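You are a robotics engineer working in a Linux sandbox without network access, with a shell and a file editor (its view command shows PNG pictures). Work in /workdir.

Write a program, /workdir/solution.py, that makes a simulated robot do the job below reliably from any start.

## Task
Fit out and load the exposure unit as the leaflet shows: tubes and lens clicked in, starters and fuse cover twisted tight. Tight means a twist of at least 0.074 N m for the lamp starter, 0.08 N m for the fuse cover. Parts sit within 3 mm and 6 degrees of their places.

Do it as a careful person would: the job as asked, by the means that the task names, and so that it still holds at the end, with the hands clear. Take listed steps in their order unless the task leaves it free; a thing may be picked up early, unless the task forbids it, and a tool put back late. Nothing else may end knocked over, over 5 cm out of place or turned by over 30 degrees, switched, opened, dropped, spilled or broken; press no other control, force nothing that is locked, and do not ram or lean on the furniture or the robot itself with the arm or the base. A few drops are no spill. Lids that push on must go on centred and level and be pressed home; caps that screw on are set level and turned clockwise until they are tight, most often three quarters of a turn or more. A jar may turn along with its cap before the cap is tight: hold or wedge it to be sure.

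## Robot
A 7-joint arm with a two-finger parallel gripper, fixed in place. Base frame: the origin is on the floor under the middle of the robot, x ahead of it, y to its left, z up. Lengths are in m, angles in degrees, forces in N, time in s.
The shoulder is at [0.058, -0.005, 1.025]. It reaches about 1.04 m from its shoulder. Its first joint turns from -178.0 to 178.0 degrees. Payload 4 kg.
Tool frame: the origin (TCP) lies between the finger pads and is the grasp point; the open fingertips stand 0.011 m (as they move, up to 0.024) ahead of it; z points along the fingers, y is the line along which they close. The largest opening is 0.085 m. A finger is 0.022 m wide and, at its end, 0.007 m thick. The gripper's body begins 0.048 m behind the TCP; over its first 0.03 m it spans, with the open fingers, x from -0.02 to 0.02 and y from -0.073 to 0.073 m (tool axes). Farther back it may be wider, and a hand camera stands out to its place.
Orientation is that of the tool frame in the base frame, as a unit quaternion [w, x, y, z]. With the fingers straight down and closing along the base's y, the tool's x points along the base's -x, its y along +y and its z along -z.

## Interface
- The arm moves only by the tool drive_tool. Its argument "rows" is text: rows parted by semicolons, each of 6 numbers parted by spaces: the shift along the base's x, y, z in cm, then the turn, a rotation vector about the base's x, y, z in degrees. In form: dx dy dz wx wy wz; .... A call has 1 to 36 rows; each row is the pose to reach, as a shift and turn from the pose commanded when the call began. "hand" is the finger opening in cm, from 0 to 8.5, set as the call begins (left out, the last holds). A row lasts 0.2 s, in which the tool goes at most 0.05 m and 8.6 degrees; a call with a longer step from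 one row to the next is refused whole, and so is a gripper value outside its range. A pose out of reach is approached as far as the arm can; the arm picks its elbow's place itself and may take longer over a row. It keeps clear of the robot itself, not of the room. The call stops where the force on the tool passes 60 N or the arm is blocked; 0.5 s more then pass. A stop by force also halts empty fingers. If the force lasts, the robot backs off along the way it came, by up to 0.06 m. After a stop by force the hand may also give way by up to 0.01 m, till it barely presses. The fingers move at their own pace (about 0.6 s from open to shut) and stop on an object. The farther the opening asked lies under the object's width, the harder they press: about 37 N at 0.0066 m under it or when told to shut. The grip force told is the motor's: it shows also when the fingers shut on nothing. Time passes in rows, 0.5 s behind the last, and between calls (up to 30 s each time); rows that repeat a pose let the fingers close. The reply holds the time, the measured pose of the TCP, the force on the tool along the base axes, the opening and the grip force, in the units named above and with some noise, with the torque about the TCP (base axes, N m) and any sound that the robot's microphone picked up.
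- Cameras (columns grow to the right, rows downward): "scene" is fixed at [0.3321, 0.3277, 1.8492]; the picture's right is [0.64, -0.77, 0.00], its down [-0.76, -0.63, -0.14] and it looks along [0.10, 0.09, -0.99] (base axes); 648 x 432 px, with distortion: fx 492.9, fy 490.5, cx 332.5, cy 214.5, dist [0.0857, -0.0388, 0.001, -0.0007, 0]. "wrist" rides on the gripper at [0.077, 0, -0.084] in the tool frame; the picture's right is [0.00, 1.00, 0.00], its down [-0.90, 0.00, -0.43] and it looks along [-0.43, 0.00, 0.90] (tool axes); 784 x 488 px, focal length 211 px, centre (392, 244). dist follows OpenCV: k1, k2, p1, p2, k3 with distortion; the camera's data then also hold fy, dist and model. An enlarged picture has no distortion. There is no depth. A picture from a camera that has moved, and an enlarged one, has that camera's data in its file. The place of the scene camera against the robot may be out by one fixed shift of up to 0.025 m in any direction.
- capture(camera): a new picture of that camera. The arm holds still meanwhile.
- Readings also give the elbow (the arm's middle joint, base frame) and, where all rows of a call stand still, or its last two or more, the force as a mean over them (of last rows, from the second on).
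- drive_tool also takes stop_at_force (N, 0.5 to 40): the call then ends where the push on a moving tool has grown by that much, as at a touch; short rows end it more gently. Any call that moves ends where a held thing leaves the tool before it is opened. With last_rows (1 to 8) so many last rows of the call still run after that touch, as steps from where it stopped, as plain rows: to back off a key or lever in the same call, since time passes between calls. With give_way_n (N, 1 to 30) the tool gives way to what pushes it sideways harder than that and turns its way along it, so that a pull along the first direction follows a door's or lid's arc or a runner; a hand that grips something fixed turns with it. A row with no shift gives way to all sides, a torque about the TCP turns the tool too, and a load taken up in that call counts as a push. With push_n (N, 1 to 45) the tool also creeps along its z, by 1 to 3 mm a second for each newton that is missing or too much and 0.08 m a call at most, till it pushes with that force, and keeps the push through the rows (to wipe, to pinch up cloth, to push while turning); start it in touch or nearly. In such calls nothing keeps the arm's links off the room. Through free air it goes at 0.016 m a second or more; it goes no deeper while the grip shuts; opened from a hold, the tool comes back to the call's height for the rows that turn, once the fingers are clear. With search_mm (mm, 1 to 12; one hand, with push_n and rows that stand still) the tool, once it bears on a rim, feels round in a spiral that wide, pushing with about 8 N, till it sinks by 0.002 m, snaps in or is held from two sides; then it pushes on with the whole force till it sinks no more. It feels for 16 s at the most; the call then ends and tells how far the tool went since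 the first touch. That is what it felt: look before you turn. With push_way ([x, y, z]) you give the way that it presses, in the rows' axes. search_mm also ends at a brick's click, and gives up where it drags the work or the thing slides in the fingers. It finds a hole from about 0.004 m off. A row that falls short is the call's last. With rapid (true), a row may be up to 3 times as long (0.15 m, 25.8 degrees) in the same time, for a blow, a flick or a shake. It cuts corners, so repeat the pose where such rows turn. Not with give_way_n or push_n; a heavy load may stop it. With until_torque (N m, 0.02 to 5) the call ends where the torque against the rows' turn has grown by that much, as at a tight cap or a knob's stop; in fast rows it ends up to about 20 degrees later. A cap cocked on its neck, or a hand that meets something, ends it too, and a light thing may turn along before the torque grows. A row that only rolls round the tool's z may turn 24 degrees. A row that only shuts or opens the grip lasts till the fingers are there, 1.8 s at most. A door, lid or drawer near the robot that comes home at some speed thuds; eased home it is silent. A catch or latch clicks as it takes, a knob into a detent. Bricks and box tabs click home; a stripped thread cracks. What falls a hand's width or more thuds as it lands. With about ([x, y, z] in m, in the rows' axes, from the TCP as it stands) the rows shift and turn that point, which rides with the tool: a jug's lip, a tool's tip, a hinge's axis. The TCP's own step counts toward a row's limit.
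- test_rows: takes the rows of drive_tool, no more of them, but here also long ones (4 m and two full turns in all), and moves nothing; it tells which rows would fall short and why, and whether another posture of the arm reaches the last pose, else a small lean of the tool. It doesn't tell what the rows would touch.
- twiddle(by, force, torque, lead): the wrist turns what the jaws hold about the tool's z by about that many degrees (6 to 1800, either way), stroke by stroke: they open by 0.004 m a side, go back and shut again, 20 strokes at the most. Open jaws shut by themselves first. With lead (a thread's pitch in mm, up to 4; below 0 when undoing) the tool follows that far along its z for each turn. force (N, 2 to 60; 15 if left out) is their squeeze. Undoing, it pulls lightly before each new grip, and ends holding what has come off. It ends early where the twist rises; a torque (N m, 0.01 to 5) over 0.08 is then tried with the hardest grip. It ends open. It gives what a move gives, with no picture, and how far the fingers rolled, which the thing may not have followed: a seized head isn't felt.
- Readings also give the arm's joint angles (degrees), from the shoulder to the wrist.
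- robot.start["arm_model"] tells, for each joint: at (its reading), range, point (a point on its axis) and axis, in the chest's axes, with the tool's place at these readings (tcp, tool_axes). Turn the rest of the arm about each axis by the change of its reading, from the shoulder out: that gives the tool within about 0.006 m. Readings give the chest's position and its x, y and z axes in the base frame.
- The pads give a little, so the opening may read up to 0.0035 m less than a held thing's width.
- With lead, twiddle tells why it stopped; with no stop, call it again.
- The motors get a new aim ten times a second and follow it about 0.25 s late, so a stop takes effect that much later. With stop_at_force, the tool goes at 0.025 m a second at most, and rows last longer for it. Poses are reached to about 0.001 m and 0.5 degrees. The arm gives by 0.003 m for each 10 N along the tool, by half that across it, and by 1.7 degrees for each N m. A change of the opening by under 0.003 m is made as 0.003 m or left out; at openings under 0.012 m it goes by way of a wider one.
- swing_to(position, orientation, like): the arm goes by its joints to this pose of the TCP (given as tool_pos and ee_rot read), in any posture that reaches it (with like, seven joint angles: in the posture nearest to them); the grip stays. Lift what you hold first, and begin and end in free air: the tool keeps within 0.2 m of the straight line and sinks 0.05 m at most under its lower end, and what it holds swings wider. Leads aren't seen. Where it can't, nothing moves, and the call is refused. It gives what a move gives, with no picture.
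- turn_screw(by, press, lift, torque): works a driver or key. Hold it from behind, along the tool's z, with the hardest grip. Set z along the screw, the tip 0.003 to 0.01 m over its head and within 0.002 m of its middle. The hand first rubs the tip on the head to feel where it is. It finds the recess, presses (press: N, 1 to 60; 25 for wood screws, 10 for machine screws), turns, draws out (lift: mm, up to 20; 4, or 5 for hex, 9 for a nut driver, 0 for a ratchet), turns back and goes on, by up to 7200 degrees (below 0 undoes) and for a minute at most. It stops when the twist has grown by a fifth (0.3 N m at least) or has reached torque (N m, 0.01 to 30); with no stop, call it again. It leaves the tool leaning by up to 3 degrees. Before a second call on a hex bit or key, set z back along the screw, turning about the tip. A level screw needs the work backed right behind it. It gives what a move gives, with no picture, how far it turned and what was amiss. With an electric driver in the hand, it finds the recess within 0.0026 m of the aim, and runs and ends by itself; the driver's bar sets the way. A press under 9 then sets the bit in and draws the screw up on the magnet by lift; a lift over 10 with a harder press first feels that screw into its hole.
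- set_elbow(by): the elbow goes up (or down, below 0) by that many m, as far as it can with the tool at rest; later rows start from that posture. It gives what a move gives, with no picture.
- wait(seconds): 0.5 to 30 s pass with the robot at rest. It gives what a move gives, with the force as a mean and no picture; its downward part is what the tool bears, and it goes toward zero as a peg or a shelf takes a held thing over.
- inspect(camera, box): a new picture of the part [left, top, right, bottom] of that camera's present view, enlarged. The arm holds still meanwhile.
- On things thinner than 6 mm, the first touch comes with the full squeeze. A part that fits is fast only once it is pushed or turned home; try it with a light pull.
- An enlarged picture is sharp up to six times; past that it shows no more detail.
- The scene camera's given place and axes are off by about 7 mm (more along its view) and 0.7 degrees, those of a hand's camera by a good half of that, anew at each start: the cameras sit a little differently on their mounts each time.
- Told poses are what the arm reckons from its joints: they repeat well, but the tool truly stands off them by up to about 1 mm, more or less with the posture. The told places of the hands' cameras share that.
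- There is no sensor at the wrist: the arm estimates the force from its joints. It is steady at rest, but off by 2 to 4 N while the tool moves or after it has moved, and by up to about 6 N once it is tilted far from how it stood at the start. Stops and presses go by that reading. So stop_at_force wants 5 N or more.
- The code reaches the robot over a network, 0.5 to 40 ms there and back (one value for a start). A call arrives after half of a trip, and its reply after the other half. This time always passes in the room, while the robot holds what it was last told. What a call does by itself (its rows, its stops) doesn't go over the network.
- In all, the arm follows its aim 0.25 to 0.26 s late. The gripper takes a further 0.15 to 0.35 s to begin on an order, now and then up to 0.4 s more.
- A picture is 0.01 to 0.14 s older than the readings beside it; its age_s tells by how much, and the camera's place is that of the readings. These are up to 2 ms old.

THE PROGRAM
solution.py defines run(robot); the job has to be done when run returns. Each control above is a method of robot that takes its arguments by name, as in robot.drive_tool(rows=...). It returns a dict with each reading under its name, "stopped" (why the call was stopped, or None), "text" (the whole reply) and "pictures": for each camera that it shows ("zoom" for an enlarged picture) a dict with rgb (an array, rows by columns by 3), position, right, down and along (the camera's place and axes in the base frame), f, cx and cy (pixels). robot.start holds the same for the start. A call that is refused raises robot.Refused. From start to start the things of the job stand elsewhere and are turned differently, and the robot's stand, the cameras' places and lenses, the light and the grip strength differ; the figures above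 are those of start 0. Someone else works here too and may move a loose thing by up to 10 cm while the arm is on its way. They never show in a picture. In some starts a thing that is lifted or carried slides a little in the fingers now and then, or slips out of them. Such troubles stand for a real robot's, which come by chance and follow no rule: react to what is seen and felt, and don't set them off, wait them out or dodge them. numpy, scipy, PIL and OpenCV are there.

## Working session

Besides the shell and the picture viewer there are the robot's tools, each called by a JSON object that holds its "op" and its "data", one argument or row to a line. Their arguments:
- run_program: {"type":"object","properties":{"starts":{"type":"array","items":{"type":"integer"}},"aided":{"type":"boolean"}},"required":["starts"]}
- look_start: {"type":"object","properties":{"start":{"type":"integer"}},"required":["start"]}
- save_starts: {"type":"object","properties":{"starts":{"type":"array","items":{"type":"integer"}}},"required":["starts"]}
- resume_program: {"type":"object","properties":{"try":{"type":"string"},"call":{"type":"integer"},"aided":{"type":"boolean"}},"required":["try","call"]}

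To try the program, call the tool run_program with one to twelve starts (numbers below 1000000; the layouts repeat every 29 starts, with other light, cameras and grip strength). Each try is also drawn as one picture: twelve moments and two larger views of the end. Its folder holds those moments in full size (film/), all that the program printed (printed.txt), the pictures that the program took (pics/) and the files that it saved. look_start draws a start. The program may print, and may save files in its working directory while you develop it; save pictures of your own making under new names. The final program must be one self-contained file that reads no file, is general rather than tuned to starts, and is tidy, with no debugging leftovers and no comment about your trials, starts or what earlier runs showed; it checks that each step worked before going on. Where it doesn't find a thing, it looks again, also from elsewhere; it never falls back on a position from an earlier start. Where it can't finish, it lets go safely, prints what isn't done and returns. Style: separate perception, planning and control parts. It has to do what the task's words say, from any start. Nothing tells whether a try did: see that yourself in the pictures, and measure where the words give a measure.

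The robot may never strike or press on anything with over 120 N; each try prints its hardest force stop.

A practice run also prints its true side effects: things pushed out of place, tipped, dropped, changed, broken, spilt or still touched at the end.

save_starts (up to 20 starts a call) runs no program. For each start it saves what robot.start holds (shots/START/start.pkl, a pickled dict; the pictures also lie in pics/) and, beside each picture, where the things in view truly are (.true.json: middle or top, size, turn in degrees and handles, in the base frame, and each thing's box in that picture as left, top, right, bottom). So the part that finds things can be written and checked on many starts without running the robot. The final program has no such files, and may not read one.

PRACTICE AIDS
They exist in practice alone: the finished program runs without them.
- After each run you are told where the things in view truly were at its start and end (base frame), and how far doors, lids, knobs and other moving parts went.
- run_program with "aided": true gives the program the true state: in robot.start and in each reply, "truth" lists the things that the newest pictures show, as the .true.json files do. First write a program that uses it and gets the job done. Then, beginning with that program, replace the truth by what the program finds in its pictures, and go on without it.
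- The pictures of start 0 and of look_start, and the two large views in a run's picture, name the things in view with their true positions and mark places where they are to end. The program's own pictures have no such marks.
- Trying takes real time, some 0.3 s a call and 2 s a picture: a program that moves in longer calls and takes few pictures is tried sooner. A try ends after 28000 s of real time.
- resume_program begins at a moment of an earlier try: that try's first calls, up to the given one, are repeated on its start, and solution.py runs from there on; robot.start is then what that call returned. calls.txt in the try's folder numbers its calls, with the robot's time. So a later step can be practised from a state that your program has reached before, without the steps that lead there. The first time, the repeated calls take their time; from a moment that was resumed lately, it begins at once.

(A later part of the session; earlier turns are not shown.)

```bash
cd /workdir; wc -l src/*.py; cat src/d_planning.py
```

```text
   269 src/a_geometry.py
   180 src/b_models.py
   537 src/c_perception.py
   529 src/d_planning.py
   344 src/e_control.py
   339 src/f_handling.py
  2198 total


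# =====================================================================================
# Planning
# =====================================================================================

SHOULDER = np.array([60.0, 0, 1025])
UPPER_ARM, FOREARM, WRIST = 420.8, 314.3, 309.5
DOWN = spin(X * 180)
STAND_OFF, HOVER = 45, 14
TWIST_STEP, STEEPEST = 15, 62


class Seat:
    """Where a part belongs in the bench frame.

    depth: how far the part goes in. stroke: the last of that way, which takes a press or a twist.
    torque, turn: the twist that locks it. slack: the last of the way, which it may drop.
    play: how far off its middle it may be seen.
    """

    def __init__(self, kind, at, depth, stroke=0.0, torque=0.0, turn=0, slack=0, play=2.8):
        self.kind, self.pose = kind, shift(at) @ spin(Y * 90 * (kind is TUBE))
        self.depth, self.stroke, self.slack, self.play = depth, stroke, slack, play
        self.torque, self.turn = torque, turn
        self.clicks, self.pitch = stroke > 0 and not turn, stroke * 360 / max(turn, 1)
        self.is_stacked = kind.square or kind is RING

    def miss(self, bench, pose):
        """How far a part is from the seat; under 1 it is in it."""
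        step = step_between(pose, nearest_likeness(self.kind, bench @ self.pose, pose))
        lean = np.clip(np.degrees(2.8 / self.kind.shape.radius), 1.3, 5.5)
        return max(length(step[:2]) / self.play, abs(step[2]) / 3.5, length(step[3:]) / lean)

    def holds(self, bench, pose):
        """Whether a part rests in the seat, though it may not be pressed or turned home."""
        return self.miss(bench, pose) < 1 + self.stroke / 3.5


SEATS = [*(Seat(TUBE, (0, y, 26.5), 18, stroke=1) for y in CLIP_ROWS),
         *(Seat(STARTER, (*at, 65), 8.5, stroke=1, torque=0.074, turn=90) for at in SOCKETS),
         Seat(FUSE, (*POST, 67), 24.5, slack=5), Seat(LENS, (*STUB, 58), 9, stroke=2),
         Seat(COVER, (*POST, 78), 23, stroke=4, torque=0.08, turn=720),
         Seat(GLASS, (0, 0, 56.5), 7, slack=4), Seat(SCREEN, (0, 0, 64.2), 14, play=2.1),
         Seat(PAD, (0, 0, 91.2), 23, play=2.1),
         Seat(RING, (0, 0, 90), 46.5, play=3.5), Seat(RING, (0, 0, 106), 30.5, play=3.5)]


class World:
    """What is known of the bench and the things on it."""

    def __init__(self, bench):
        self.bench, self.things, self.forgotten, self.doubted, self.failed_picks = bench, [], [], [], []

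    @property
    def fixtures(self):
        return moved(UNIT.solids + BOARD.solids[:2], self.bench)

    @property
    def canopy(self):
        """The room that any loose part may take, wherever it has been moved to."""
        return Solid.box((-700, 800), (-300, 200), (-20, 72)).moved(self.bench)

    def shift_bench(self, bench):
        """Takes a new pose for the unit, and the fitted parts along with it."""
        for thing in self.things:
            if thing.seat:
                thing.pose = bench @ inverse(self.bench) @ thing.pose
        self.bench = bench

    def local(self, point):
        return apply(inverse(self.bench), point)

    def loose(self, kind=None):
        return [thing for thing in self.things if not thing.seat and kind in (None, thing.kind)]

    def empty_seats(self):
        return [seat for seat in SEATS if not any(thing.seat is seat for thing in self.things)]

    def stack(self):
        """The parts that have been laid on the unit, from the bottom up."""
        return [thing for seat in SEATS for thing in self.things if thing.seat is seat and seat.is_stacked]

    def load_on(self, tray):
        """The uppermost of the loose parts that lie on a tray, or None."""
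        def underside(thing):
            return thing.pose[2, 3] - thing.kind.half

        loads = [other for other in self.loose() if tray.kind.square and underside(other) > underside(tray)
                 and length((place(other.pose) - place(tray.pose))[:2]) < tray.kind.radius - 10]
        return max(loads, key=underside, default=None)

    def missing(self, kind):
        return kind.count - sum(thing.kind is kind for thing in self.things)

    def forget(self, thing, doubted=False):
        self.things.remove(thing)
        self.forgotten.append(thing)
        self.doubted += [thing] * doubted

    def phantoms(self, kind):
        """What was twice taken for such a part and was none at a close look."""
        doubted = [thing for thing in self.doubted if thing.kind is kind]
        return [a for a in doubted if sum(length(place(a.pose) - place(b.pose)) < 12 for b in doubted) > 1]

    def reluctance(self, tools):
        """For each tool pose, how often a pick from about there has ended in a setback."""
        return sum((length(tools[..., :3, 3] - place(failed)) < 8)
                   & ((tools * failed)[..., :3, :3].sum((-1, -2)) > 2.85) for failed in self.failed_picks)

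    def others(self, thing):
        return [other for other in self.things if other is not thing]

    def parts(self, without=None):
        return [solid for thing in self.others(without) for solid in thing.solids]

    def blockers(self, without=None):
        return self.fixtures + self.parts(without)

    def uprights(self, without=None):
        """All that stands up from the board and the table."""
        return self.parts(without) + moved(UNIT.solids + BOARD.solids[1:] + KEEP_OUT, self.bench)

    def obstacles(self, without=None):
        return self.uprights(without) + moved([BOARD.solids[0], TABLE_TOP], self.bench)

    def supposing(self, things):
        """The same bench with other things on it."""
        world = World(self.bench)
        world.things = things
        return world


def posture(tools):
    """The distance from shoulder to wrist and the seven joint angles, with the elbow up."""
    x, z = tools[..., :3, 0], tools[..., :3, 2]
    way = tools[..., :3, 3] - z * WRIST - SHOULDER
    span, along, side = length(way), normed(way), normed(np.cross(Z, way))
    bend = np.arccos(np.clip((span ** 2 + FOREARM ** 2 - UPPER_ARM ** 2) / (2 * span * FOREARM), -1, 1))[..., None]
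    forearm = along * np.cos(bend) - np.cross(along, side) * np.sin(bend)
    upper_arm, hinge = normed(way - forearm * FOREARM), normed(np.cross(forearm, z))
    joints = [np.arctan2(way[..., 1], way[..., 0]), np.arctan2(dot(upper_arm, np.cross(side, Z)), upper_arm[..., 2]),
              0 * span, np.arccos(np.clip(dot(upper_arm, forearm), -1, 1)),
              -np.arctan2(dot(z, side), dot(z, np.cross(side, forearm))), np.arccos(np.clip(dot(z, forearm), -1, 1)),
              np.arctan2(dot(x, hinge), dot(x, np.cross(z, hinge)))]
    return span, np.degrees(np.stack(joints, -1))


def tool_at(joints):
    """The tool's pose at seven joint angles."""
    tool = shift(SHOULDER) @ spin(Z * joints[0])
    for bend, roll, reach in zip(joints[1::2], joints[2::2], (UPPER_ARM, FOREARM, WRIST)):
        tool = tool @ spin(Y * bend) @ spin(-Z * roll) @ shift(Z * reach)
    return tool @ spin(Z * 180)


def way_to_plain_posture(joints):
    """Joint angles, in short hops, that lead to the elbow up and the tool hanging down; none has the wrist straight."""
    plain = np.r_[heading(place(tool_at(joints)) - SHOULDER), 10, 0, 85, 0, 85, 0]
    hops = np.linspace(joints, plain, int(np.abs(plain - joints).max() / 30) + 2)[1:]
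    return hops[np.abs(hops[:, 5]) > 10]


def ramp(value, easy, limit):
    """A cost that is 0 up to the easy value, 1 at the limit and endless beyond it."""
    share = np.maximum((value - easy) / (limit - easy), 0)
    return np.where(share > 1, np.inf, share ** 2)


def strain(tools):
    span, joints = posture(tools)
    swivel, bend, roll = np.abs(np.moveaxis(joints[..., 4:], -1, 0))
    return (ramp(span, 680, 727) + ramp(span, 350, 285) + ramp(swivel, 45, 100) + ramp(bend, 35, 15)
            + ramp(bend, 92, 110) + ramp(roll, 100, 150))


def tilt(tools):
    return np.degrees(np.arccos(np.clip(-tools[..., 2, 2], -1, 1)))


def hand_cloud(opening, closed=None):
    """Points on the hand; with the finger tips also where they stand when closed to the second opening."""
    sections = [(opening, back) for back in (0, 3, 7, 13, 20, 28, 38, 49, 62, 78)] + [(closed or opening, 0)]
    points = []
    for width, back in sections:
        wide = np.interp(back, [38, 49], [11, 19.5])
        thick = np.interp(back, [0, 7, 49, 78], [7, 12, 31, 31 + (85 - width) / 5])
        level = finger_lead(width) + 11 - back
        points.append(Solid.box((-wide, wide), (width / 2, width / 2 + thick), (level, level)).shell(6 + back / 12))
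    points = np.vstack(points)
    return np.vstack([points, points * [1, -1, 1], BODY_CLOUD])


BODY_CLOUD = np.vstack([solid.shell(40 if solid.is_round else 18) for solid in HAND_BODY])


def clearances(cloud, tools, solids, enough=10.0):
    """For each tool pose and solid, the room between them; the hand's body counts as a little bigger than it is."""
    points = (cloud @ tools[:, :3, :3].transpose(0, 2, 1) + tools[:, None, :3, 3]).reshape(-1, 3)
    allowance = np.clip(-0.06 * cloud[:, 2], 0, 6)
    room = np.full((len(tools), len(solids)), enough)
    extents = [np.abs(solid.pose[:3, :3]) @ solid.half + enough + 6 for solid in solids]
    for k, (solid, extent) in enumerate(zip(solids, extents)):
        near = np.flatnonzero(points[:, 2] < solid.pose[2, 3] + extent[2])
        for axis in (0, 1):
            near = near[np.abs(points[near, axis] - solid.pose[axis, 3]) < extent[axis]]
        np.minimum.at(room[:, k], near // len(cloud), solid.distance(points[near]) - allowance[near % len(cloud)])
    return room


def awkwardness(cloud, tools, obstacles, steepest=STEEPEST):
    """The cost of working at each of the tool poses: for lean, reach and nearness to things."""
    cost = 1.5 * ramp(tilt(tools), 0, steepest) + strain(tools)
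    cost += np.maximum(strain(shift(40 * Z) @ tools), strain(tools @ shift(-STAND_OFF * Z)))
    flat, tools = cost.reshape(-1), tools.reshape(-1, 4, 4)
    for points in (cloud[cloud[:, 2] > cloud[:, 2].max() - 2], cloud):
        open_ones = np.flatnonzero(np.isfinite(flat))
        for batch in np.array_split(open_ones, len(open_ones) * len(points) // 200000 + 1):
            room = clearances(points, tools[batch], obstacles)
            nearness = (points is cloud) * (2 / np.maximum(room, 0.8) - 0.2).sum(1)
            flat[batch] += np.where(room.min(1) < 0.8, np.inf, nearness)
    return cost


class Grips:
    """The ways to hold a kind of part: tool poses in the part's frame, with their costs.

    face: the points (x, z) that the pads may bear on. noses: how far down the part the pads may reach.
    bites: how far they may reach past the part's axis.
    """

    def __init__(self, width, face, noses, slants, bites=(), sides=(np.eye(4),), balance=None):
        self.width, tip = width, finger_lead(width) + 11
        face, tools, holds, offsets = np.insert(face, 1, 0, axis=1), [], [], []
        for slant in slants:
            sine, cosine = np.sin(np.radians(slant)), np.cos(np.radians(slant))
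            for nose in noses:
                for bite in [11 * cosine + 5 * sine] + list(bites) * (slant >= 25):
                    tool = shift(11 * cosine - bite, 0, nose + 11 * sine) @ spin(Y * slant) @ DOWN @ shift(-tip * Z)
                    for side in sides:
                        flipped = side[2, 2] < 0
                        x, _, z = apply(inverse(tool), face * (-1 if flipped else 1)).T
                        bearing = np.clip(np.min([11 - np.abs(x), tip - z, z - tip + 37], 0) / 2.5, 0, 1)
                        for roll in (0, 180):
                            tools.append(side @ tool @ spin(Z * roll))
                            holds.append(bearing.sum())
                            off_middle = 0 if balance is None else bearing @ face[:, balance] / max(bearing.sum(), 1)
                            offsets.append(side[2, 3] / 3 + off_middle + 14 * side[0, 0] * side[1, 0])
        holds = np.array(holds) / min(max(holds), 16 * len(set(face[:, 0])))
        costs = 2.5 * ramp(holds, 1, 0.2) + (np.array(offsets) / 6) ** 2
        self.tools, self.costs = np.array(tools)[np.isfinite(costs)], costs[np.isfinite(costs)]


def axis_line(low, high):
    return grid([0.0], np.arange(low, high + 0.5))


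def bar_face(low, high):
    return grid(np.arange(-20, 21, 2.0), np.arange(low, high + 0.5))


ANY_SLANT, EITHER_END = [0, 8, 16, 24, 31, 38, 45, 52, 60, 75, 90], [np.eye(4), spin(Y * 180)]
GRIPS = {
    TUBE: Grips(15.8, axis_line(-50, 50), [-11], [90, 80, 70, 60], [6.3, 8.5], balance=2,
                sides=[shift(Z * along) for along in (0, -24, 24)]),
    STARTER: Grips(21.2, axis_line(-15, 15), [-11, -5, -1, 4], ANY_SLANT, [6, 8.5], EITHER_END),
    FUSE: Grips(10.2, axis_line(-18, 18), [-11, -4, 2, 5, 8], ANY_SLANT, [3.4, 4.1]),
    LENS: Grips(21, axis_line(-10, 2), [-14, -8, -6.5, -4.5], ANY_SLANT, [6, 8.5], EITHER_END),
    COVER: Grips(27, axis_line(-14, 13), [-11, -6, -1], ANY_SLANT, [8.5, 11], EITHER_END),
    RING: Grips(52, axis_line(-8, 8), [-6, -4], ANY_SLANT[:-2]),
    PAD: Grips(14, axis_line(-6, 34), [4, 12], ANY_SLANT[:6], sides=[spin(Z * a) for a in range(0, 90, 15)]),
    GLASS: Grips(14, bar_face(-4, 8), [-3.5, -0.5], ANY_SLANT[:5], balance=0,
                 sides=[spin(Z * a) @ shift(90 * Y) @ spin(Z * b) for a in range(0, 360, 90) for b in (0, 180)]),
    SCREEN: Grips(18, bar_face(-9, 13), [-8, -2, 2.5], ANY_SLANT[:6], balance=0,
                  sides=[shift(71 * Y) @ spin(Z * b) for b in (0, 180)])}


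def likenesses(kind, pose):
    """The poses in which a part looks and fits the same, in anticlockwise order about its axis."""
    if not kind.square:
        axis = pose[:3, 2]
        side = normed(np.cross(Z, axis)) if abs(axis[2]) < 0.999 else pose[:3, 1]
        pose = frame(np.cross(side, axis), side, axis, place(pose))
    step = 360 if kind is GLASS else 90 if kind.square else 7.5 if kind is TUBE else TWIST_STEP
    return np.array([pose @ end @ spin(Z * a) for end in EITHER_END[:1 + (kind in REVERSIBLE)]
                     for a in np.arange(0, 360, step)])


def nearest_likeness(kind, pose, present):
    """The likeness of a pose that takes the least turn from the present one."""
    if kind.square:
        return min(likenesses(kind, pose), key=lambda each: length(step_between(present, each)[3:]))
    axis = pose[:3, 2] * (np.sign(pose[:3, 2] @ present[:3, 2]) if kind in REVERSIBLE else 1)
    return shift(place(pose) - place(present)) @ aligning(present[:3, 2], axis, place(present)) @ present


class Move:
    """One pick and place. start and goal are poses of the part, grip is the tool's pose in the part's frame."""

    def __init__(self, thing, start, grip, goal, seat, cost):
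        self.thing, self.start, self.grip, self.goal, self.seat, self.cost = thing, start, grip, goal, seat, cost


class Planner:
    """Finds the next move for one thing; for one that is in the hand, with the grip that it has."""

    def __init__(self, world, thing, grip=None):
        self.world, self.thing, self.kind, self.at_least = world, thing, thing.kind, 0
        self.obstacles, grips = world.obstacles(thing), GRIPS[thing.kind]
        self.cloud = hand_cloud(grips.width + 8, grips.width)
        if grip is not None:
            self.grips, self.costs, self.starts = grip[None], np.zeros(1), thing.pose[None]
            return
        starts = likenesses(self.kind, thing.pose)
        tools = starts @ grips.tools[:, None]
        costs = awkwardness(self.cloud, tools, self.obstacles) + grips.costs[:, None] + 1.5 * world.reluctance(tools)
        usable = np.isfinite(costs.min(1))
        self.grips, self.costs, self.starts = grips.tools[usable], costs.min(1)[usable], starts[costs.argmin(1)[usable]]

    def move_to(self, pose, seat=None):
        """The cheapest move to a pose, or None."""
        goals = likenesses(self.kind, pose)
        twisted = seat is not None and seat.torque > 0
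        tools = shift(Z * (seat.slack if seat else 0)) @ goals @ self.grips[:, None]
        costs = awkwardness(self.cloud, tools, self.obstacles, 33 if twisted else STEEPEST)
        if twisted:
            ahead = np.maximum.accumulate([np.roll(costs, k, 1) for k in range(9)])
            costs = np.minimum(ahead[8], ahead[3] + 1.5)
        costs = costs + self.costs[:, None]
        if not np.isfinite(costs).any():
            return None
        grip, goal = np.unravel_index(costs.argmin(), costs.shape)
        return Move(self.thing, self.starts[grip], self.grips[grip], goals[goal], seat, costs.min())

    def free_spots(self, count):
        """Roomy places on the board, within easy reach and not far from the thing."""
        size, world = self.kind.shape.radius, self.world
        xs, ys = (spaced(low + size + 20, high - size - 20, 12) for low, high in (BOARD_X, BOARD_Y))
        spots = apply(world.bench, grid(xs, ys, [0]))
        room = gap(spots[:, None] + Z * 14, world.uprights(self.thing)) - size
        cost = (2 * ramp(room, 70, 10) + length(spots - place(self.thing.pose)) / 300
                + ramp(np.abs(length((spots - SHOULDER)[:, :2]) - 560), 60, 200))
        cost[length(spots - place(self.thing.pose)) < self.at_least] = np.inf
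        for _ in range(count):
            best = cost.argmin()
            if np.isfinite(cost[best]):
                yield spots[best]
            cost[length(spots - spots[best]) < 55] = np.inf

    def standing(self):
        """Moves that stand the thing upright on a free spot."""
        if self.kind is not TUBE:
            for spot in self.free_spots(4):
                yield self.move_to(shift(spot + Z * self.kind.half - place(self.world.bench)) @ self.world.bench)

    def lying(self):
        """Moves that lay the thing on a free spot, with its top where a leaning hand can get at it."""
        reaching = spin(Y * -45) @ DOWN @ np.array([shift(-20 * Z) @ spin(Z * roll) for roll in (0, 180)])
        for spot in self.free_spots(0 if self.kind.square else 3):
            outward, along = heading(spot - SHOULDER), heading(self.world.bench[:3, 0])
            for turn in [along] if self.kind is TUBE else outward + np.array([115, 150, 210, 245]):
                pose = shift(spot + Z * self.kind.radius) @ spin(Z * turn) @ spin(Y * 90)
                move = self.move_to(pose)
                if move:
                    move.cost += min(awkwardness(self.cloud, pose @ reaching, self.world.uprights(self.thing)).min(), 6)
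                    yield move

    def toward(self, seat):
        """The move into the seat or else, where that is awkward, one to where the thing can be gripped better."""
        upright = self.kind is TUBE or (abs if self.kind in REVERSIBLE else float)(self.thing.pose[2, 2]) > 0.85
        direct = self.move_to(self.world.bench @ seat.pose, seat)
        if direct and (upright or direct.cost < 6):
            return direct
        staged = cheapest(self.standing())
        if staged:
            staged.cost += 3
        return cheapest([direct, staged]) or cheapest(self.lying())

    def aside(self, at_least=0):
        """A move to a free spot that is at least so far away."""
        self.at_least = at_least
        return cheapest(self.standing()) or cheapest(self.lying())

    def hindrance(self, seat):
        """A loose neighbour that can be moved and alone keeps the thing from being taken, or None."""
        world, centre = self.world, place(self.thing.pose)
        for other in sorted(world.loose(), key=lambda other: gap(centre[None], other.solids))[:4]:
            if other is not self.thing and Planner(world.supposing(world.others(other)), self.thing).toward(seat):
                if Planner(world, other).aside(90):
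                    return other
        return None

    def way_out(self, seat):
        """The shortest level roll that takes a lying thing to where it can be gripped, or None."""
        world, pose = self.world, self.thing.pose
        shell = np.vstack([solid.grown(-1.5).shell(5) for solid in self.thing.solids])
        underside = place(pose)[None] - Z * self.kind.radius
        ways = [side * normed(np.cross(Z, pose[:3, 2])) for side in (1, -1) if abs(pose[2, 2]) < 0.15]
        for distance in (7, 11, 16, 22, 30):
            ways = [way for way in ways if gap(shell + way * distance, self.obstacles) > 0
                    and gap(underside + way * (distance + 8), self.obstacles) < 2]
            for way in ways:
                rolled = Thing(self.kind, shift(way * distance) @ pose)
                if Planner(world.supposing(world.others(self.thing) + [rolled]), rolled).toward(seat):
                    return way * (distance + 2)
        return None

    def fingering(self, spot, ways, stroke):
        """The best pose, leant about one of the ways, for the shut fingers to bear on a spot and move on; or None."""
        tools = np.array([shift(spot) @ leaning(way * lean, heading(way * side))
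                          @ shift(0, -6 * np.sign(lean) * side, -finger_lead(0) - 11)
                          for way in ways for lean in range(-40, 41, 10) for side in (1, -1)])
        costs = sum(awkwardness(hand_cloud(0), shift(stroke * share) @ tools, self.obstacles) for share in (0, 1))
        return tools[costs.argmin()] if np.isfinite(costs.min()) else None

    def rolling(self, roll):
        """Where the shut fingers bear on the lying thing and how they then move, to roll it that way; or None."""
        way, top = normed(roll), place(self.thing.pose) + Z * self.kind.radius
        for behind in (7, 3, 0, -3):
            stroke = way * 2 * min(length(roll), behind + 7)
            tool = self.fingering(top - way * behind, [way], stroke)
            if tool is not None:
                return tool, stroke
        return None

    def pressing(self):
        """Where the shut fingers bear on top of the thing to press it down, or None."""
        top = place(self.thing.pose) + Z * (self.kind.radius if self.kind is TUBE else self.kind.half)
        return self.fingering(top, [(self.world.bench @ spin(Z * a))[:3, 0] for a in range(0, 180, 30)], -2 * Z)


def cheapest(moves):
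    return min(filter(None, moves), key=lambda move: move.cost, default=None)


def widest_opening(tool, width, obstacles):
    """The finger opening for a grip: wide, as far as there is room."""
    for opening in np.minimum(width + np.array([24, 18, 13]), 85):
        if clearances(hand_cloud(opening), (tool @ shift(-2 * Z))[None], obstacles).min() > 2.5:
            return opening
    return width + 9


def twist_range(tool, axis_point, width, obstacles):
    """How far the hand can turn clockwise, and anticlockwise, about an upright axis."""
    cloud, angles = hand_cloud(width + 8, width), np.arange(5, 305, 5)
    limits = []
    for way in (-1, 1):
        tools = np.array([spin(Z * way * a, axis_point) @ tool for a in angles])
        free = np.isfinite(strain(tools)) & (clearances(cloud, tools, obstacles).min(1) > 0.5)
        limits.append(5 * np.argmin(np.r_[free, False]))
    return limits


def twist(tool, axis_point, degrees, pitch):
    """Poses that turn the tool clockwise about an upright axis, going down with a thread's pitch."""
    angles = np.linspace(0, degrees, int(abs(degrees) / 7.5) + 2)[1:]
    return [shift(-Z * pitch * a / 360) @ spin(-Z * a, axis_point) @ tool for a in angles]


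def leaning(lean, facing):
    """The tool pointing down with the camera toward a heading, then leant by a rotation vector."""
    return spin(lean) @ spin(Z * facing) @ DOWN


def attitude(tool, last_joint):
    """The lean and the heading of a tool pose; the heading counts whole turns as the last joint does."""
    lean = normed(np.cross(-Z, tool[:3, 2])) * tilt(tool)
    near = heading(place(tool) - tool[:3, 2] * WRIST - SHOULDER) + last_joint
    return lean, near + wrapped(heading((spin(-lean) @ tool)[:3, 0]) - near)


def eased(tool):
    """The tool leant about its TCP until the wrist is neither too far from the shoulder nor too near."""
    for _ in range(40):
        span = posture(tool)[0]
        if 280 <= span <= 728:
            break
        tool = spin(normed(np.cross(place(tool) - SHOULDER, Z)) * np.sign(span - 500), place(tool)) @ tool
    return tool


def straight(start, goal, pace, swing=8.0):
    """Poses along the straight way, at most so many mm and degrees apart."""
    step = step_between(start, goal)
    count = int(max(length(step[:3]) / pace, length(step[3:]) / swing)) + 1
    return [stepped(start, step * k / count) for k in range(1, count + 1)]


def route(start, last_joint, goal, cloud, obstacles, pace):
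    """Poses that lead up, across at the lowest safe height, and down."""
    ends = np.array([np.r_[place(tool), *lean, facing] for tool, (lean, facing) in
                     ((start, attitude(start, last_joint)), (goal, attitude(goal, posture(goal)[1][6])))])
    way = ends[1] - ends[0]
    count = int(max(length(way[:3]) / pace, (length(way[3:6]) + abs(way[6])) / 7.5)) + 1
    line = [shift(row[:3]) @ leaning(row[3:6], row[6]) for row in np.linspace(*ends, count + 1)]
    for level in ends[:, 2].min() + np.arange(0, 400, 12):
        across = [eased(shift(Z * max(level - tool[2, 3], 0)) @ tool) for tool in line]
        dense = [pose for a, b in zip(across, across[1:]) for pose in straight(a, b, 14, 4)]
        if clearances(cloud, np.array(across[:1] + dense), obstacles, 11.0).min() > 10:
            break
    poses = straight(start, across[0], 20)
    poses += poses[-1:] + [pose for a, b in zip(across, across[1:]) for pose in straight(a, b, 45)]
    return poses + poses[-1:] + straight(across[-1], goal, 14)


def viewpoint(target, eye, mount, present, obstacles, cloud, facing=None):
    """A tool pose that brings the wrist camera near the given eye point, with the target well in view."""
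    outward = heading(target - SHOULDER)
    leans = [lean for lean in grid(*[np.arange(-48, 49, 12)] * 2, [0]) if length(lean) < STEEPEST]
    facings = outward + np.arange(-135, 136, 22.5) if facing is None else facing + np.arange(-45, 46, 15)
    turns = np.array([spin(lean) for lean in leans])[:, None] @ np.array([leaning(0 * Z, f) for f in facings])
    inward = -spin(Z * outward)[:3, 0]
    offsets = np.array([inward * a + Z * b for a in (0, 30, 60, 100, 150, 220, -40, -90) for b in (0, 35, 70)])
    tools = np.repeat(turns[None], len(offsets), 0)
    tools[..., :3, 3] = (eye + offsets)[:, None, None] - turns[..., :3, :3] @ place(mount)
    ray = np.einsum('o...ij,oi->o...j', tools[..., :3, :3], normed(target - eye - offsets))
    cost = (strain(tools) + 0.5 * ramp(tilt(tools), 0, STEEPEST) + (length(offsets) / 40)[:, None, None]
            + ramp(np.abs(ray[..., 0]), 0, 0.2) + ramp(np.abs(ray[..., 1]), 0, 0.6) + ramp(ray[..., 2], 0.7, 0.6))
    if facing is None:
        cost += 0.6 * (1 - tools[..., :3, 0] @ present[:3, 0])
    else:
        cost += ((facings - facing) / 20) ** 2
    tools = tools.reshape(-1, 4, 4)[np.argsort(cost, None)[:min(np.isfinite(cost).sum(), 600)]]
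    for batch in np.array_split(tools, 20):
        clear = batch[clearances(cloud, batch, obstacles, 16.0).min(1) > 15]
        if len(clear):
            return clear[0]
    return None
```

```bash
cd /workdir; cat src/f_handling.py
```

```text
class Fitter(Scout):
    """Picks up the parts and fits them."""

    def __init__(self, robot):
        super().__init__(robot)
        self.last_pick = self.taken_from = None

    def pick(self, move):
        arm, thing, width = self.arm, move.thing, GRIPS[move.thing.kind].width
        tool = self.last_pick = move.start @ move.grip
        self.travel(tool @ shift(-STAND_OFF * Z), widest_opening(tool, width, self.world.obstacles(thing)))
        view = self.photograph(outline_of(thing.kind, thing.pose, 12))
        pose, score = follow_up(thing.kind, thing.pose, view, self.world.blockers(thing))
        NOTE('stand-off', step_between(thing.pose, pose), score) #DBG
        if score < LIKELY:
            raise Setback(f'the {thing.kind.name} has moved')
        tool, thing.pose = pose @ inverse(thing.pose) @ tool, pose
        arm.slide(tool @ shift(-(STAND_OFF - 8) * Z))
        if arm.feel(tool) > 2.5:
            raise Setback(f'something is in the way to the {thing.kind.name}')
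        arm.set_hand(0)
        if abs(arm.opening - width) > 3.5:
            raise Setback(f'the fingers did not close on the {thing.kind.name}')
        self.held, self.taken_from = thing, thing.pose
        self.grip = move.grip @ shift(place(inverse(tool) @ arm.tool) * [1, 0, 1])
        self.check_grip()

    def lift(self):
        """Lifts the part with a light pull. One that holds against it is let go; in a seat, it counts as fitted."""
        arm, thing, start = self.arm, self.held, self.arm.aim
        is_stuck = all(arm.feel(shift(10 * Z) @ start, LIGHT_PULL, 1.5) > 6 for _ in range(2))
        self.check_grip()
        if is_stuck:
            arm.slide(start, 2)
            self.release()
            thing.seat = next((seat for seat in self.world.empty_seats() if seat.kind is thing.kind and seat.stroke
                               and seat.miss(self.world.bench, thing.pose) < 3), None)
            raise Setback(f'the {thing.kind.name} is stuck')

    def line_up(self, move, is_near):
        """Measures how the part sits in the fingers and where it has to go. Returns the part's goal."""
        self.check_grip()
        world, thing = self.world, self.held
        points = [outline_of(thing.kind, pose, 14) for pose in (thing.pose, move.goal)]
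        shows_unit = move.seat and not is_near and not move.seat.is_stacked
        if shows_unit:
            points.append(apply(world.bench, grid([-110, 210], [-110, 110], [PANEL])))
        elif move.seat and thing.kind is RING:
            points.append(apply(world.bench, grid([-70, 70], [-70, 70], [PANEL + 34])))
        view = self.photograph(np.vstack(points))
        pose, score = in_hand(thing.kind, thing.pose, self.arm.tool, self.arm.opening, view, world.blockers(thing))
        NOTE('in hand', step_between(inverse(self.grip), inverse(self.arm.tool) @ pose), score, Thing(thing.kind, pose)) #DBG
        if score > LIKELY + 0.05:
            thing.pose, self.grip = pose, inverse(pose) @ self.arm.tool
        elif is_near and move.seat:
            raise Setback(f'the {thing.kind.name} sits askew in the fingers')
        if shows_unit:
            old = world.bench #DBG
            world.shift_bench(track_unit(world.bench, [view], world.parts()))
            NOTE('unit', step_between(old, world.bench)[[0, 1, 5]], support(UNIT, world.bench, [view], world.parts())[0]) #DBG
        target = seat_seen(move.seat, world, [view]) if move.seat else move.goal
        NOTE('seat', step_between(move.goal, target)[:3]) #DBG
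        return nearest_likeness(thing.kind, target, thing.pose)

    def bring(self, move):
        """Carries the part to just over its goal. Returns the tool's pose for the part at the goal."""
        self.lift()
        for _ in range(3):
            depth, goal = move.seat.depth if move.seat else 0, move.goal
            for is_near in (False, True):
                self.travel(shift(Z * (depth + HOVER + (0 if is_near else 25))) @ goal @ self.grip)
                goal = self.line_up(move, is_near)
                planned = self.arm.tool @ inverse(move.grip)
                if length(step_between(planned, nearest_likeness(self.held.kind, self.held.pose, planned))) > 6:
                    break
            else:
                self.arm.slide(shift(Z * (depth + 4)) @ goal @ self.grip, 5)
                return goal @ self.grip
            move = Planner(self.world, self.held, self.grip).move_to(goal, move.seat)
            if move is None:
                break
        raise Setback(f'the {self.held.kind.name} has slid in the fingers')

    def insert(self, seat, tool):
        """Lowers the part into its seat, feeling round for it if it catches on the rim."""
        arm, tool = self.arm, shift(Z * seat.slack) @ tool
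        beyond = 10 + seat.slack if seat.kind.square else 0 if seat.slack else 5
        left = arm.feel(shift(-Z * beyond) @ tool, pace=1.3 if seat.is_stacked else 3) - beyond
        NOTE('felt', left, step_between(tool, arm.tool)) #DBG
        if left > seat.stroke + 3 and not (seat.kind.square or arm.clicked):
            arm.follow([arm.aim], push_n=8, push_way=[0, 0, -1], search_mm=3)
            tool = shift((place(arm.tool) - place(tool)) * [1, 1, 0]) @ tool
            left = arm.feel(shift(-Z * beyond) @ tool) - beyond
            NOTE('searched', left) #DBG
        self.check_grip()
        if left > (15 if seat.kind.square else seat.stroke + 3) and not arm.clicked:
            raise Setback(f'the {seat.kind.name} does not go in')

    def press_gripped(self, seat):
        """Presses ever harder, yielding sideways, until the part clicks or would slide in the fingers."""
        arm, start, unloaded = self.arm, self.arm.tool, self.arm.force
        for _ in range(10):
            if arm.clicked or arm.force[2] > GRIPPED_PUSH or start[2, 3] - arm.tool[2, 3] > seat.stroke + 2:
                break
            arm.slide(shift((arm.force - unloaded) * [0.3, 0.3, 0] - 2.5 * Z) @ arm.aim, 1.5)
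        arm.slide(arm.tool, 5)

    def touch(self, thing, tool):
        """Sets the shut finger tips on top of a part."""
        self.travel(shift(Z * 20) @ tool, 0)
        if abs(self.arm.feel(shift(-4 * Z) @ tool) - 4) > 3.5:
            raise Setback(f'the {thing.kind.name} is not under the fingers')

    def press_down(self, thing):
        """Presses a part that rests on its seat with the shut finger tips, until it clicks or can take no more."""
        tool = Planner(self.world, thing).pressing()
        if tool is None:
            raise Setback(f'there is no way to press the {thing.kind.name}')
        self.touch(thing, tool)
        self.arm.push([25, 32, 39, HARDEST_PUSH, HARDEST_PUSH])
        self.arm.set_hand(60)

    def tighten(self, seat):
        """Turns the part clockwise, stroke by stroke, until the fingers slip round it. Tells whether they do."""
        arm, width, turned = self.arm, GRIPS[seat.kind].width, 0
        obstacles, centre = self.world.obstacles(self.held), place(self.held.pose)
        for _ in range(20):
            wanted = max(seat.turn - turned, 0) + 60
            ahead, back = twist_range(arm.aim, centre, width, obstacles)
            if ahead < min(wanted, ahead + back - 20):
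                back = min(back, wanted - ahead + 10)
                arm.set_hand(width + 8)
                arm.follow(twist(arm.aim, centre, -back, 0))
                ahead += back
            arm.set_hand(0)
            self.check_grip()
            stroke, torques = min(ahead, wanted), []
            turned += stroke
            poses = twist(arm.aim, centre, stroke, seat.pitch * (turned < seat.turn + 90))
            for batch in [poses[:-3]] + [[pose] for pose in poses[-3:]] if turned > seat.turn else [poses]:
                if not arm.follow(batch):
                    return False
                torques.append(arm.torque[2])
            arm.set_hand(width + 8)
            NOTE('turned', turned, ahead, back, np.array(torques), np.mean(torques) - arm.torque[2]) #DBG
            if turned > seat.turn + 20 and np.mean(torques) - arm.torque[2] > seat.torque:
                return True
            if turned > seat.turn + 400:
                break
        return False

    def release(self):
        arm = self.arm
        width = GRIPS[self.held.kind].width if self.held else arm.opening
        if self.held:
            self.held.pose, self.held = arm.tool @ inverse(self.grip), None
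        arm.set_hand(max(arm.opening, width + 9))
        arm.slide(eased(arm.aim @ shift(-STAND_OFF * Z)))

    def confirm(self, thing, seat):
        """Tells whether the part that was let go is seen in its seat; in doubt it takes a new look at both."""
        view = self.photograph(outline_of(thing.kind, thing.pose, 14))
        expected = nearest_likeness(thing.kind, self.world.bench @ seat.pose, thing.pose)
        pose, score = follow_up(thing.kind, expected, view, self.world.blockers(thing))
        NOTE('confirm', Thing(thing.kind, pose, score), seat.miss(self.world.bench, pose)) #DBG
        if score > SURE - 0.05 and seat.miss(self.world.bench, pose) < 0.8:
            thing.pose = pose
        else:
            self.check_unit()
            self.examine(thing)
        return seat.miss(self.world.bench, thing.pose) < 1

    def choose(self, seat):
        """The part to take for a seat: one that is already there, else the handiest."""
        if not self.world.loose(seat.kind):
            self.search(seat.kind)
        things = self.world.loose(seat.kind)
        if not things:
            raise Failure(f'no {seat.kind.name} was found')
        nearest = min(things, key=lambda thing: seat.miss(self.world.bench, thing.pose))
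        move = cheapest(Planner(self.world, thing).toward(seat) for thing in things)
        return move.thing if move and seat.miss(self.world.bench, nearest.pose) > 8 else nearest

    def stage(self, move):
        """Sets a part down on a free spot."""
        self.pick(move)
        self.arm.feel(shift(-3 * Z) @ self.bring(move))
        self.release()

    def roll(self, thing, tool, stroke):
        """Rolls a lying part along under the finger tips."""
        arm = self.arm
        self.touch(thing, tool)
        arm.slide(shift(stroke - 1.5 * Z) @ arm.aim, 1.5)
        arm.slide(shift(Z * 25) @ arm.aim, 3)
        thing.pose = shift(stroke / 2) @ thing.pose

    def make_room(self, thing, seat):
        """Rolls a part out of a nook, or takes away the neighbour that hems it in."""
        planner = Planner(self.world, thing)
        other = planner.hindrance(seat)
        if other:
            self.examine(other)
            move = Planner(self.world, other).aside(90)
            NOTE('clearing', move) #DBG
            if move:
                return self.stage(move)
        roll = planner.way_out(seat)
        rolling = roll is not None and planner.rolling(roll)
        NOTE('rolling', roll, rolling and rolling[1]) #DBG
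        if not rolling:
            raise Setback(f'there is no way to take the {thing.kind.name}')
        self.roll(thing, *rolling)

    def fit(self, move):
        """Puts a part into its seat and makes it fast. One that twice bears the hardest press in silence is home."""
        arm, thing, seat = self.arm, move.thing, move.seat
        arm.clicked = False
        if seat.torque and seat.holds(self.world.bench, thing.pose):
            move.start = nearest_likeness(thing.kind, thing.pose, move.goal)
            self.pick(move)
        else:
            self.pick(move)
            self.insert(seat, self.bring(move))
        if seat.clicks:
            self.press_gripped(seat)
        is_fast = self.tighten(seat) if seat.torque else True
        self.release()
        if seat.clicks and not arm.clicked:
            self.examine(thing)
            if seat.holds(self.world.bench, thing.pose):
                self.press_down(thing)
                thing.hard_presses += 1
            is_fast = arm.clicked or thing.hard_presses > 1
        if is_fast and self.confirm(thing, seat):
            thing.seat = seat

    def handle(self, thing, seat):
        """Makes one move with a part: into its seat or to where it can be gripped better."""
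        load = self.world.load_on(thing)
        self.examine(load or thing)
        move = Planner(self.world, load).aside() if load else Planner(self.world, thing).toward(seat)
        NOTE(move) #DBG
        if move is None:
            self.make_room(thing, seat)
        elif move.seat is None:
            self.stage(move)
        else:
            self.fit(move)

    def let_go(self):
        """Puts down what the hand holds, on a free spot or back where it was if it can, and gets clear."""
        arm = self.arm
        if self.held:
            arm.feel(shift(30 * Z) @ arm.aim, 10)
            planner = Planner(self.world, self.held, self.grip)
            moves = [planner.aside(), planner.move_to(self.taken_from)]
            move = next(filter(None, moves[::-1] if self.held.kind.square else moves), None)
            if move:
                self.travel(shift(Z * 30) @ move.goal @ self.grip)
            arm.feel(shift(-Z * (45 if move else 250)) @ arm.aim)
        if self.held or arm.tool[2, 3] < self.world.bench[2, 3] + 130:
            self.release()

    def recover(self, seat):
        """Empties the hand and looks at the unit, at the place of the trouble and, if a part is lost, into the seat."""
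        trouble = place(self.arm.tool)
        self.let_go()
        self.check_unit()
        self.survey_round(trouble)
        if self.world.missing(seat.kind):
            self.look_into(seat)

    def fill(self, seat):
        """Tries until a part is fitted in the seat."""
        thing, trouble, troubled = None, Setback(f'the {seat.kind.name} does not stay in its place'), False
        for _ in range(14):
            try:
                self.last_pick = None
                if troubled:
                    self.recover(seat)
                troubled = False
                if seat in self.world.empty_seats():
                    thing = thing if thing in self.world.loose() else self.choose(seat)
                    self.handle(thing, seat)
                if seat not in self.world.empty_seats():
                    return
            except (Setback, self.robot.Refused) as setback:
                NOTE('SETBACK', setback) #DBG
                trouble, troubled = setback, True
                self.world.failed_picks += [self.last_pick] * (self.last_pick is not None)
        raise trouble

    def next_seat(self):
        """The first seat that is empty, or None."""
        if all(seat.is_stacked for seat in self.world.empty_seats()):
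            self.check_stack()
        return next(iter(self.world.empty_seats()), None)

    def fill_all(self):
        for step in (self.find_bench, self.calibrate, self.take_stock):
            self.persist(step)
        for _ in range(len(SEATS) + 12):
            seat = self.persist(self.next_seat)
            if seat is None:
                return
            NOTE('SEAT', seat.kind.name, SEATS.index(seat)) #DBG
            self.fill(seat)
        raise Failure('the stack on the unit keeps shifting')

    def persist(self, step):
        """Does a step, and up to twice more if it meets with a setback."""
        for _ in range(2):
            with contextlib.suppress(Setback, self.robot.Refused):
                return step()
        return step()

    def withdraw(self):
        """Empties the hand and lifts it clear of the work."""
        for _ in range(3):
            if self.held:
                with contextlib.suppress(Setback, self.robot.Refused):
                    self.let_go()
        if self.world:
            self.rise()


def run(robot):
    fitter = Fitter(robot)
    _S['w'] = fitter #DBG
    try:
        fitter.fill_all()
    except (Failure, robot.Refused) as trouble:
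        empty = fitter.world.empty_seats() if fitter.world else SEATS
        print(f'Stopped: {trouble}. Not fitted:', ', '.join(seat.kind.name for seat in empty) or 'nothing')
    finally:
        fitter.withdraw()
```

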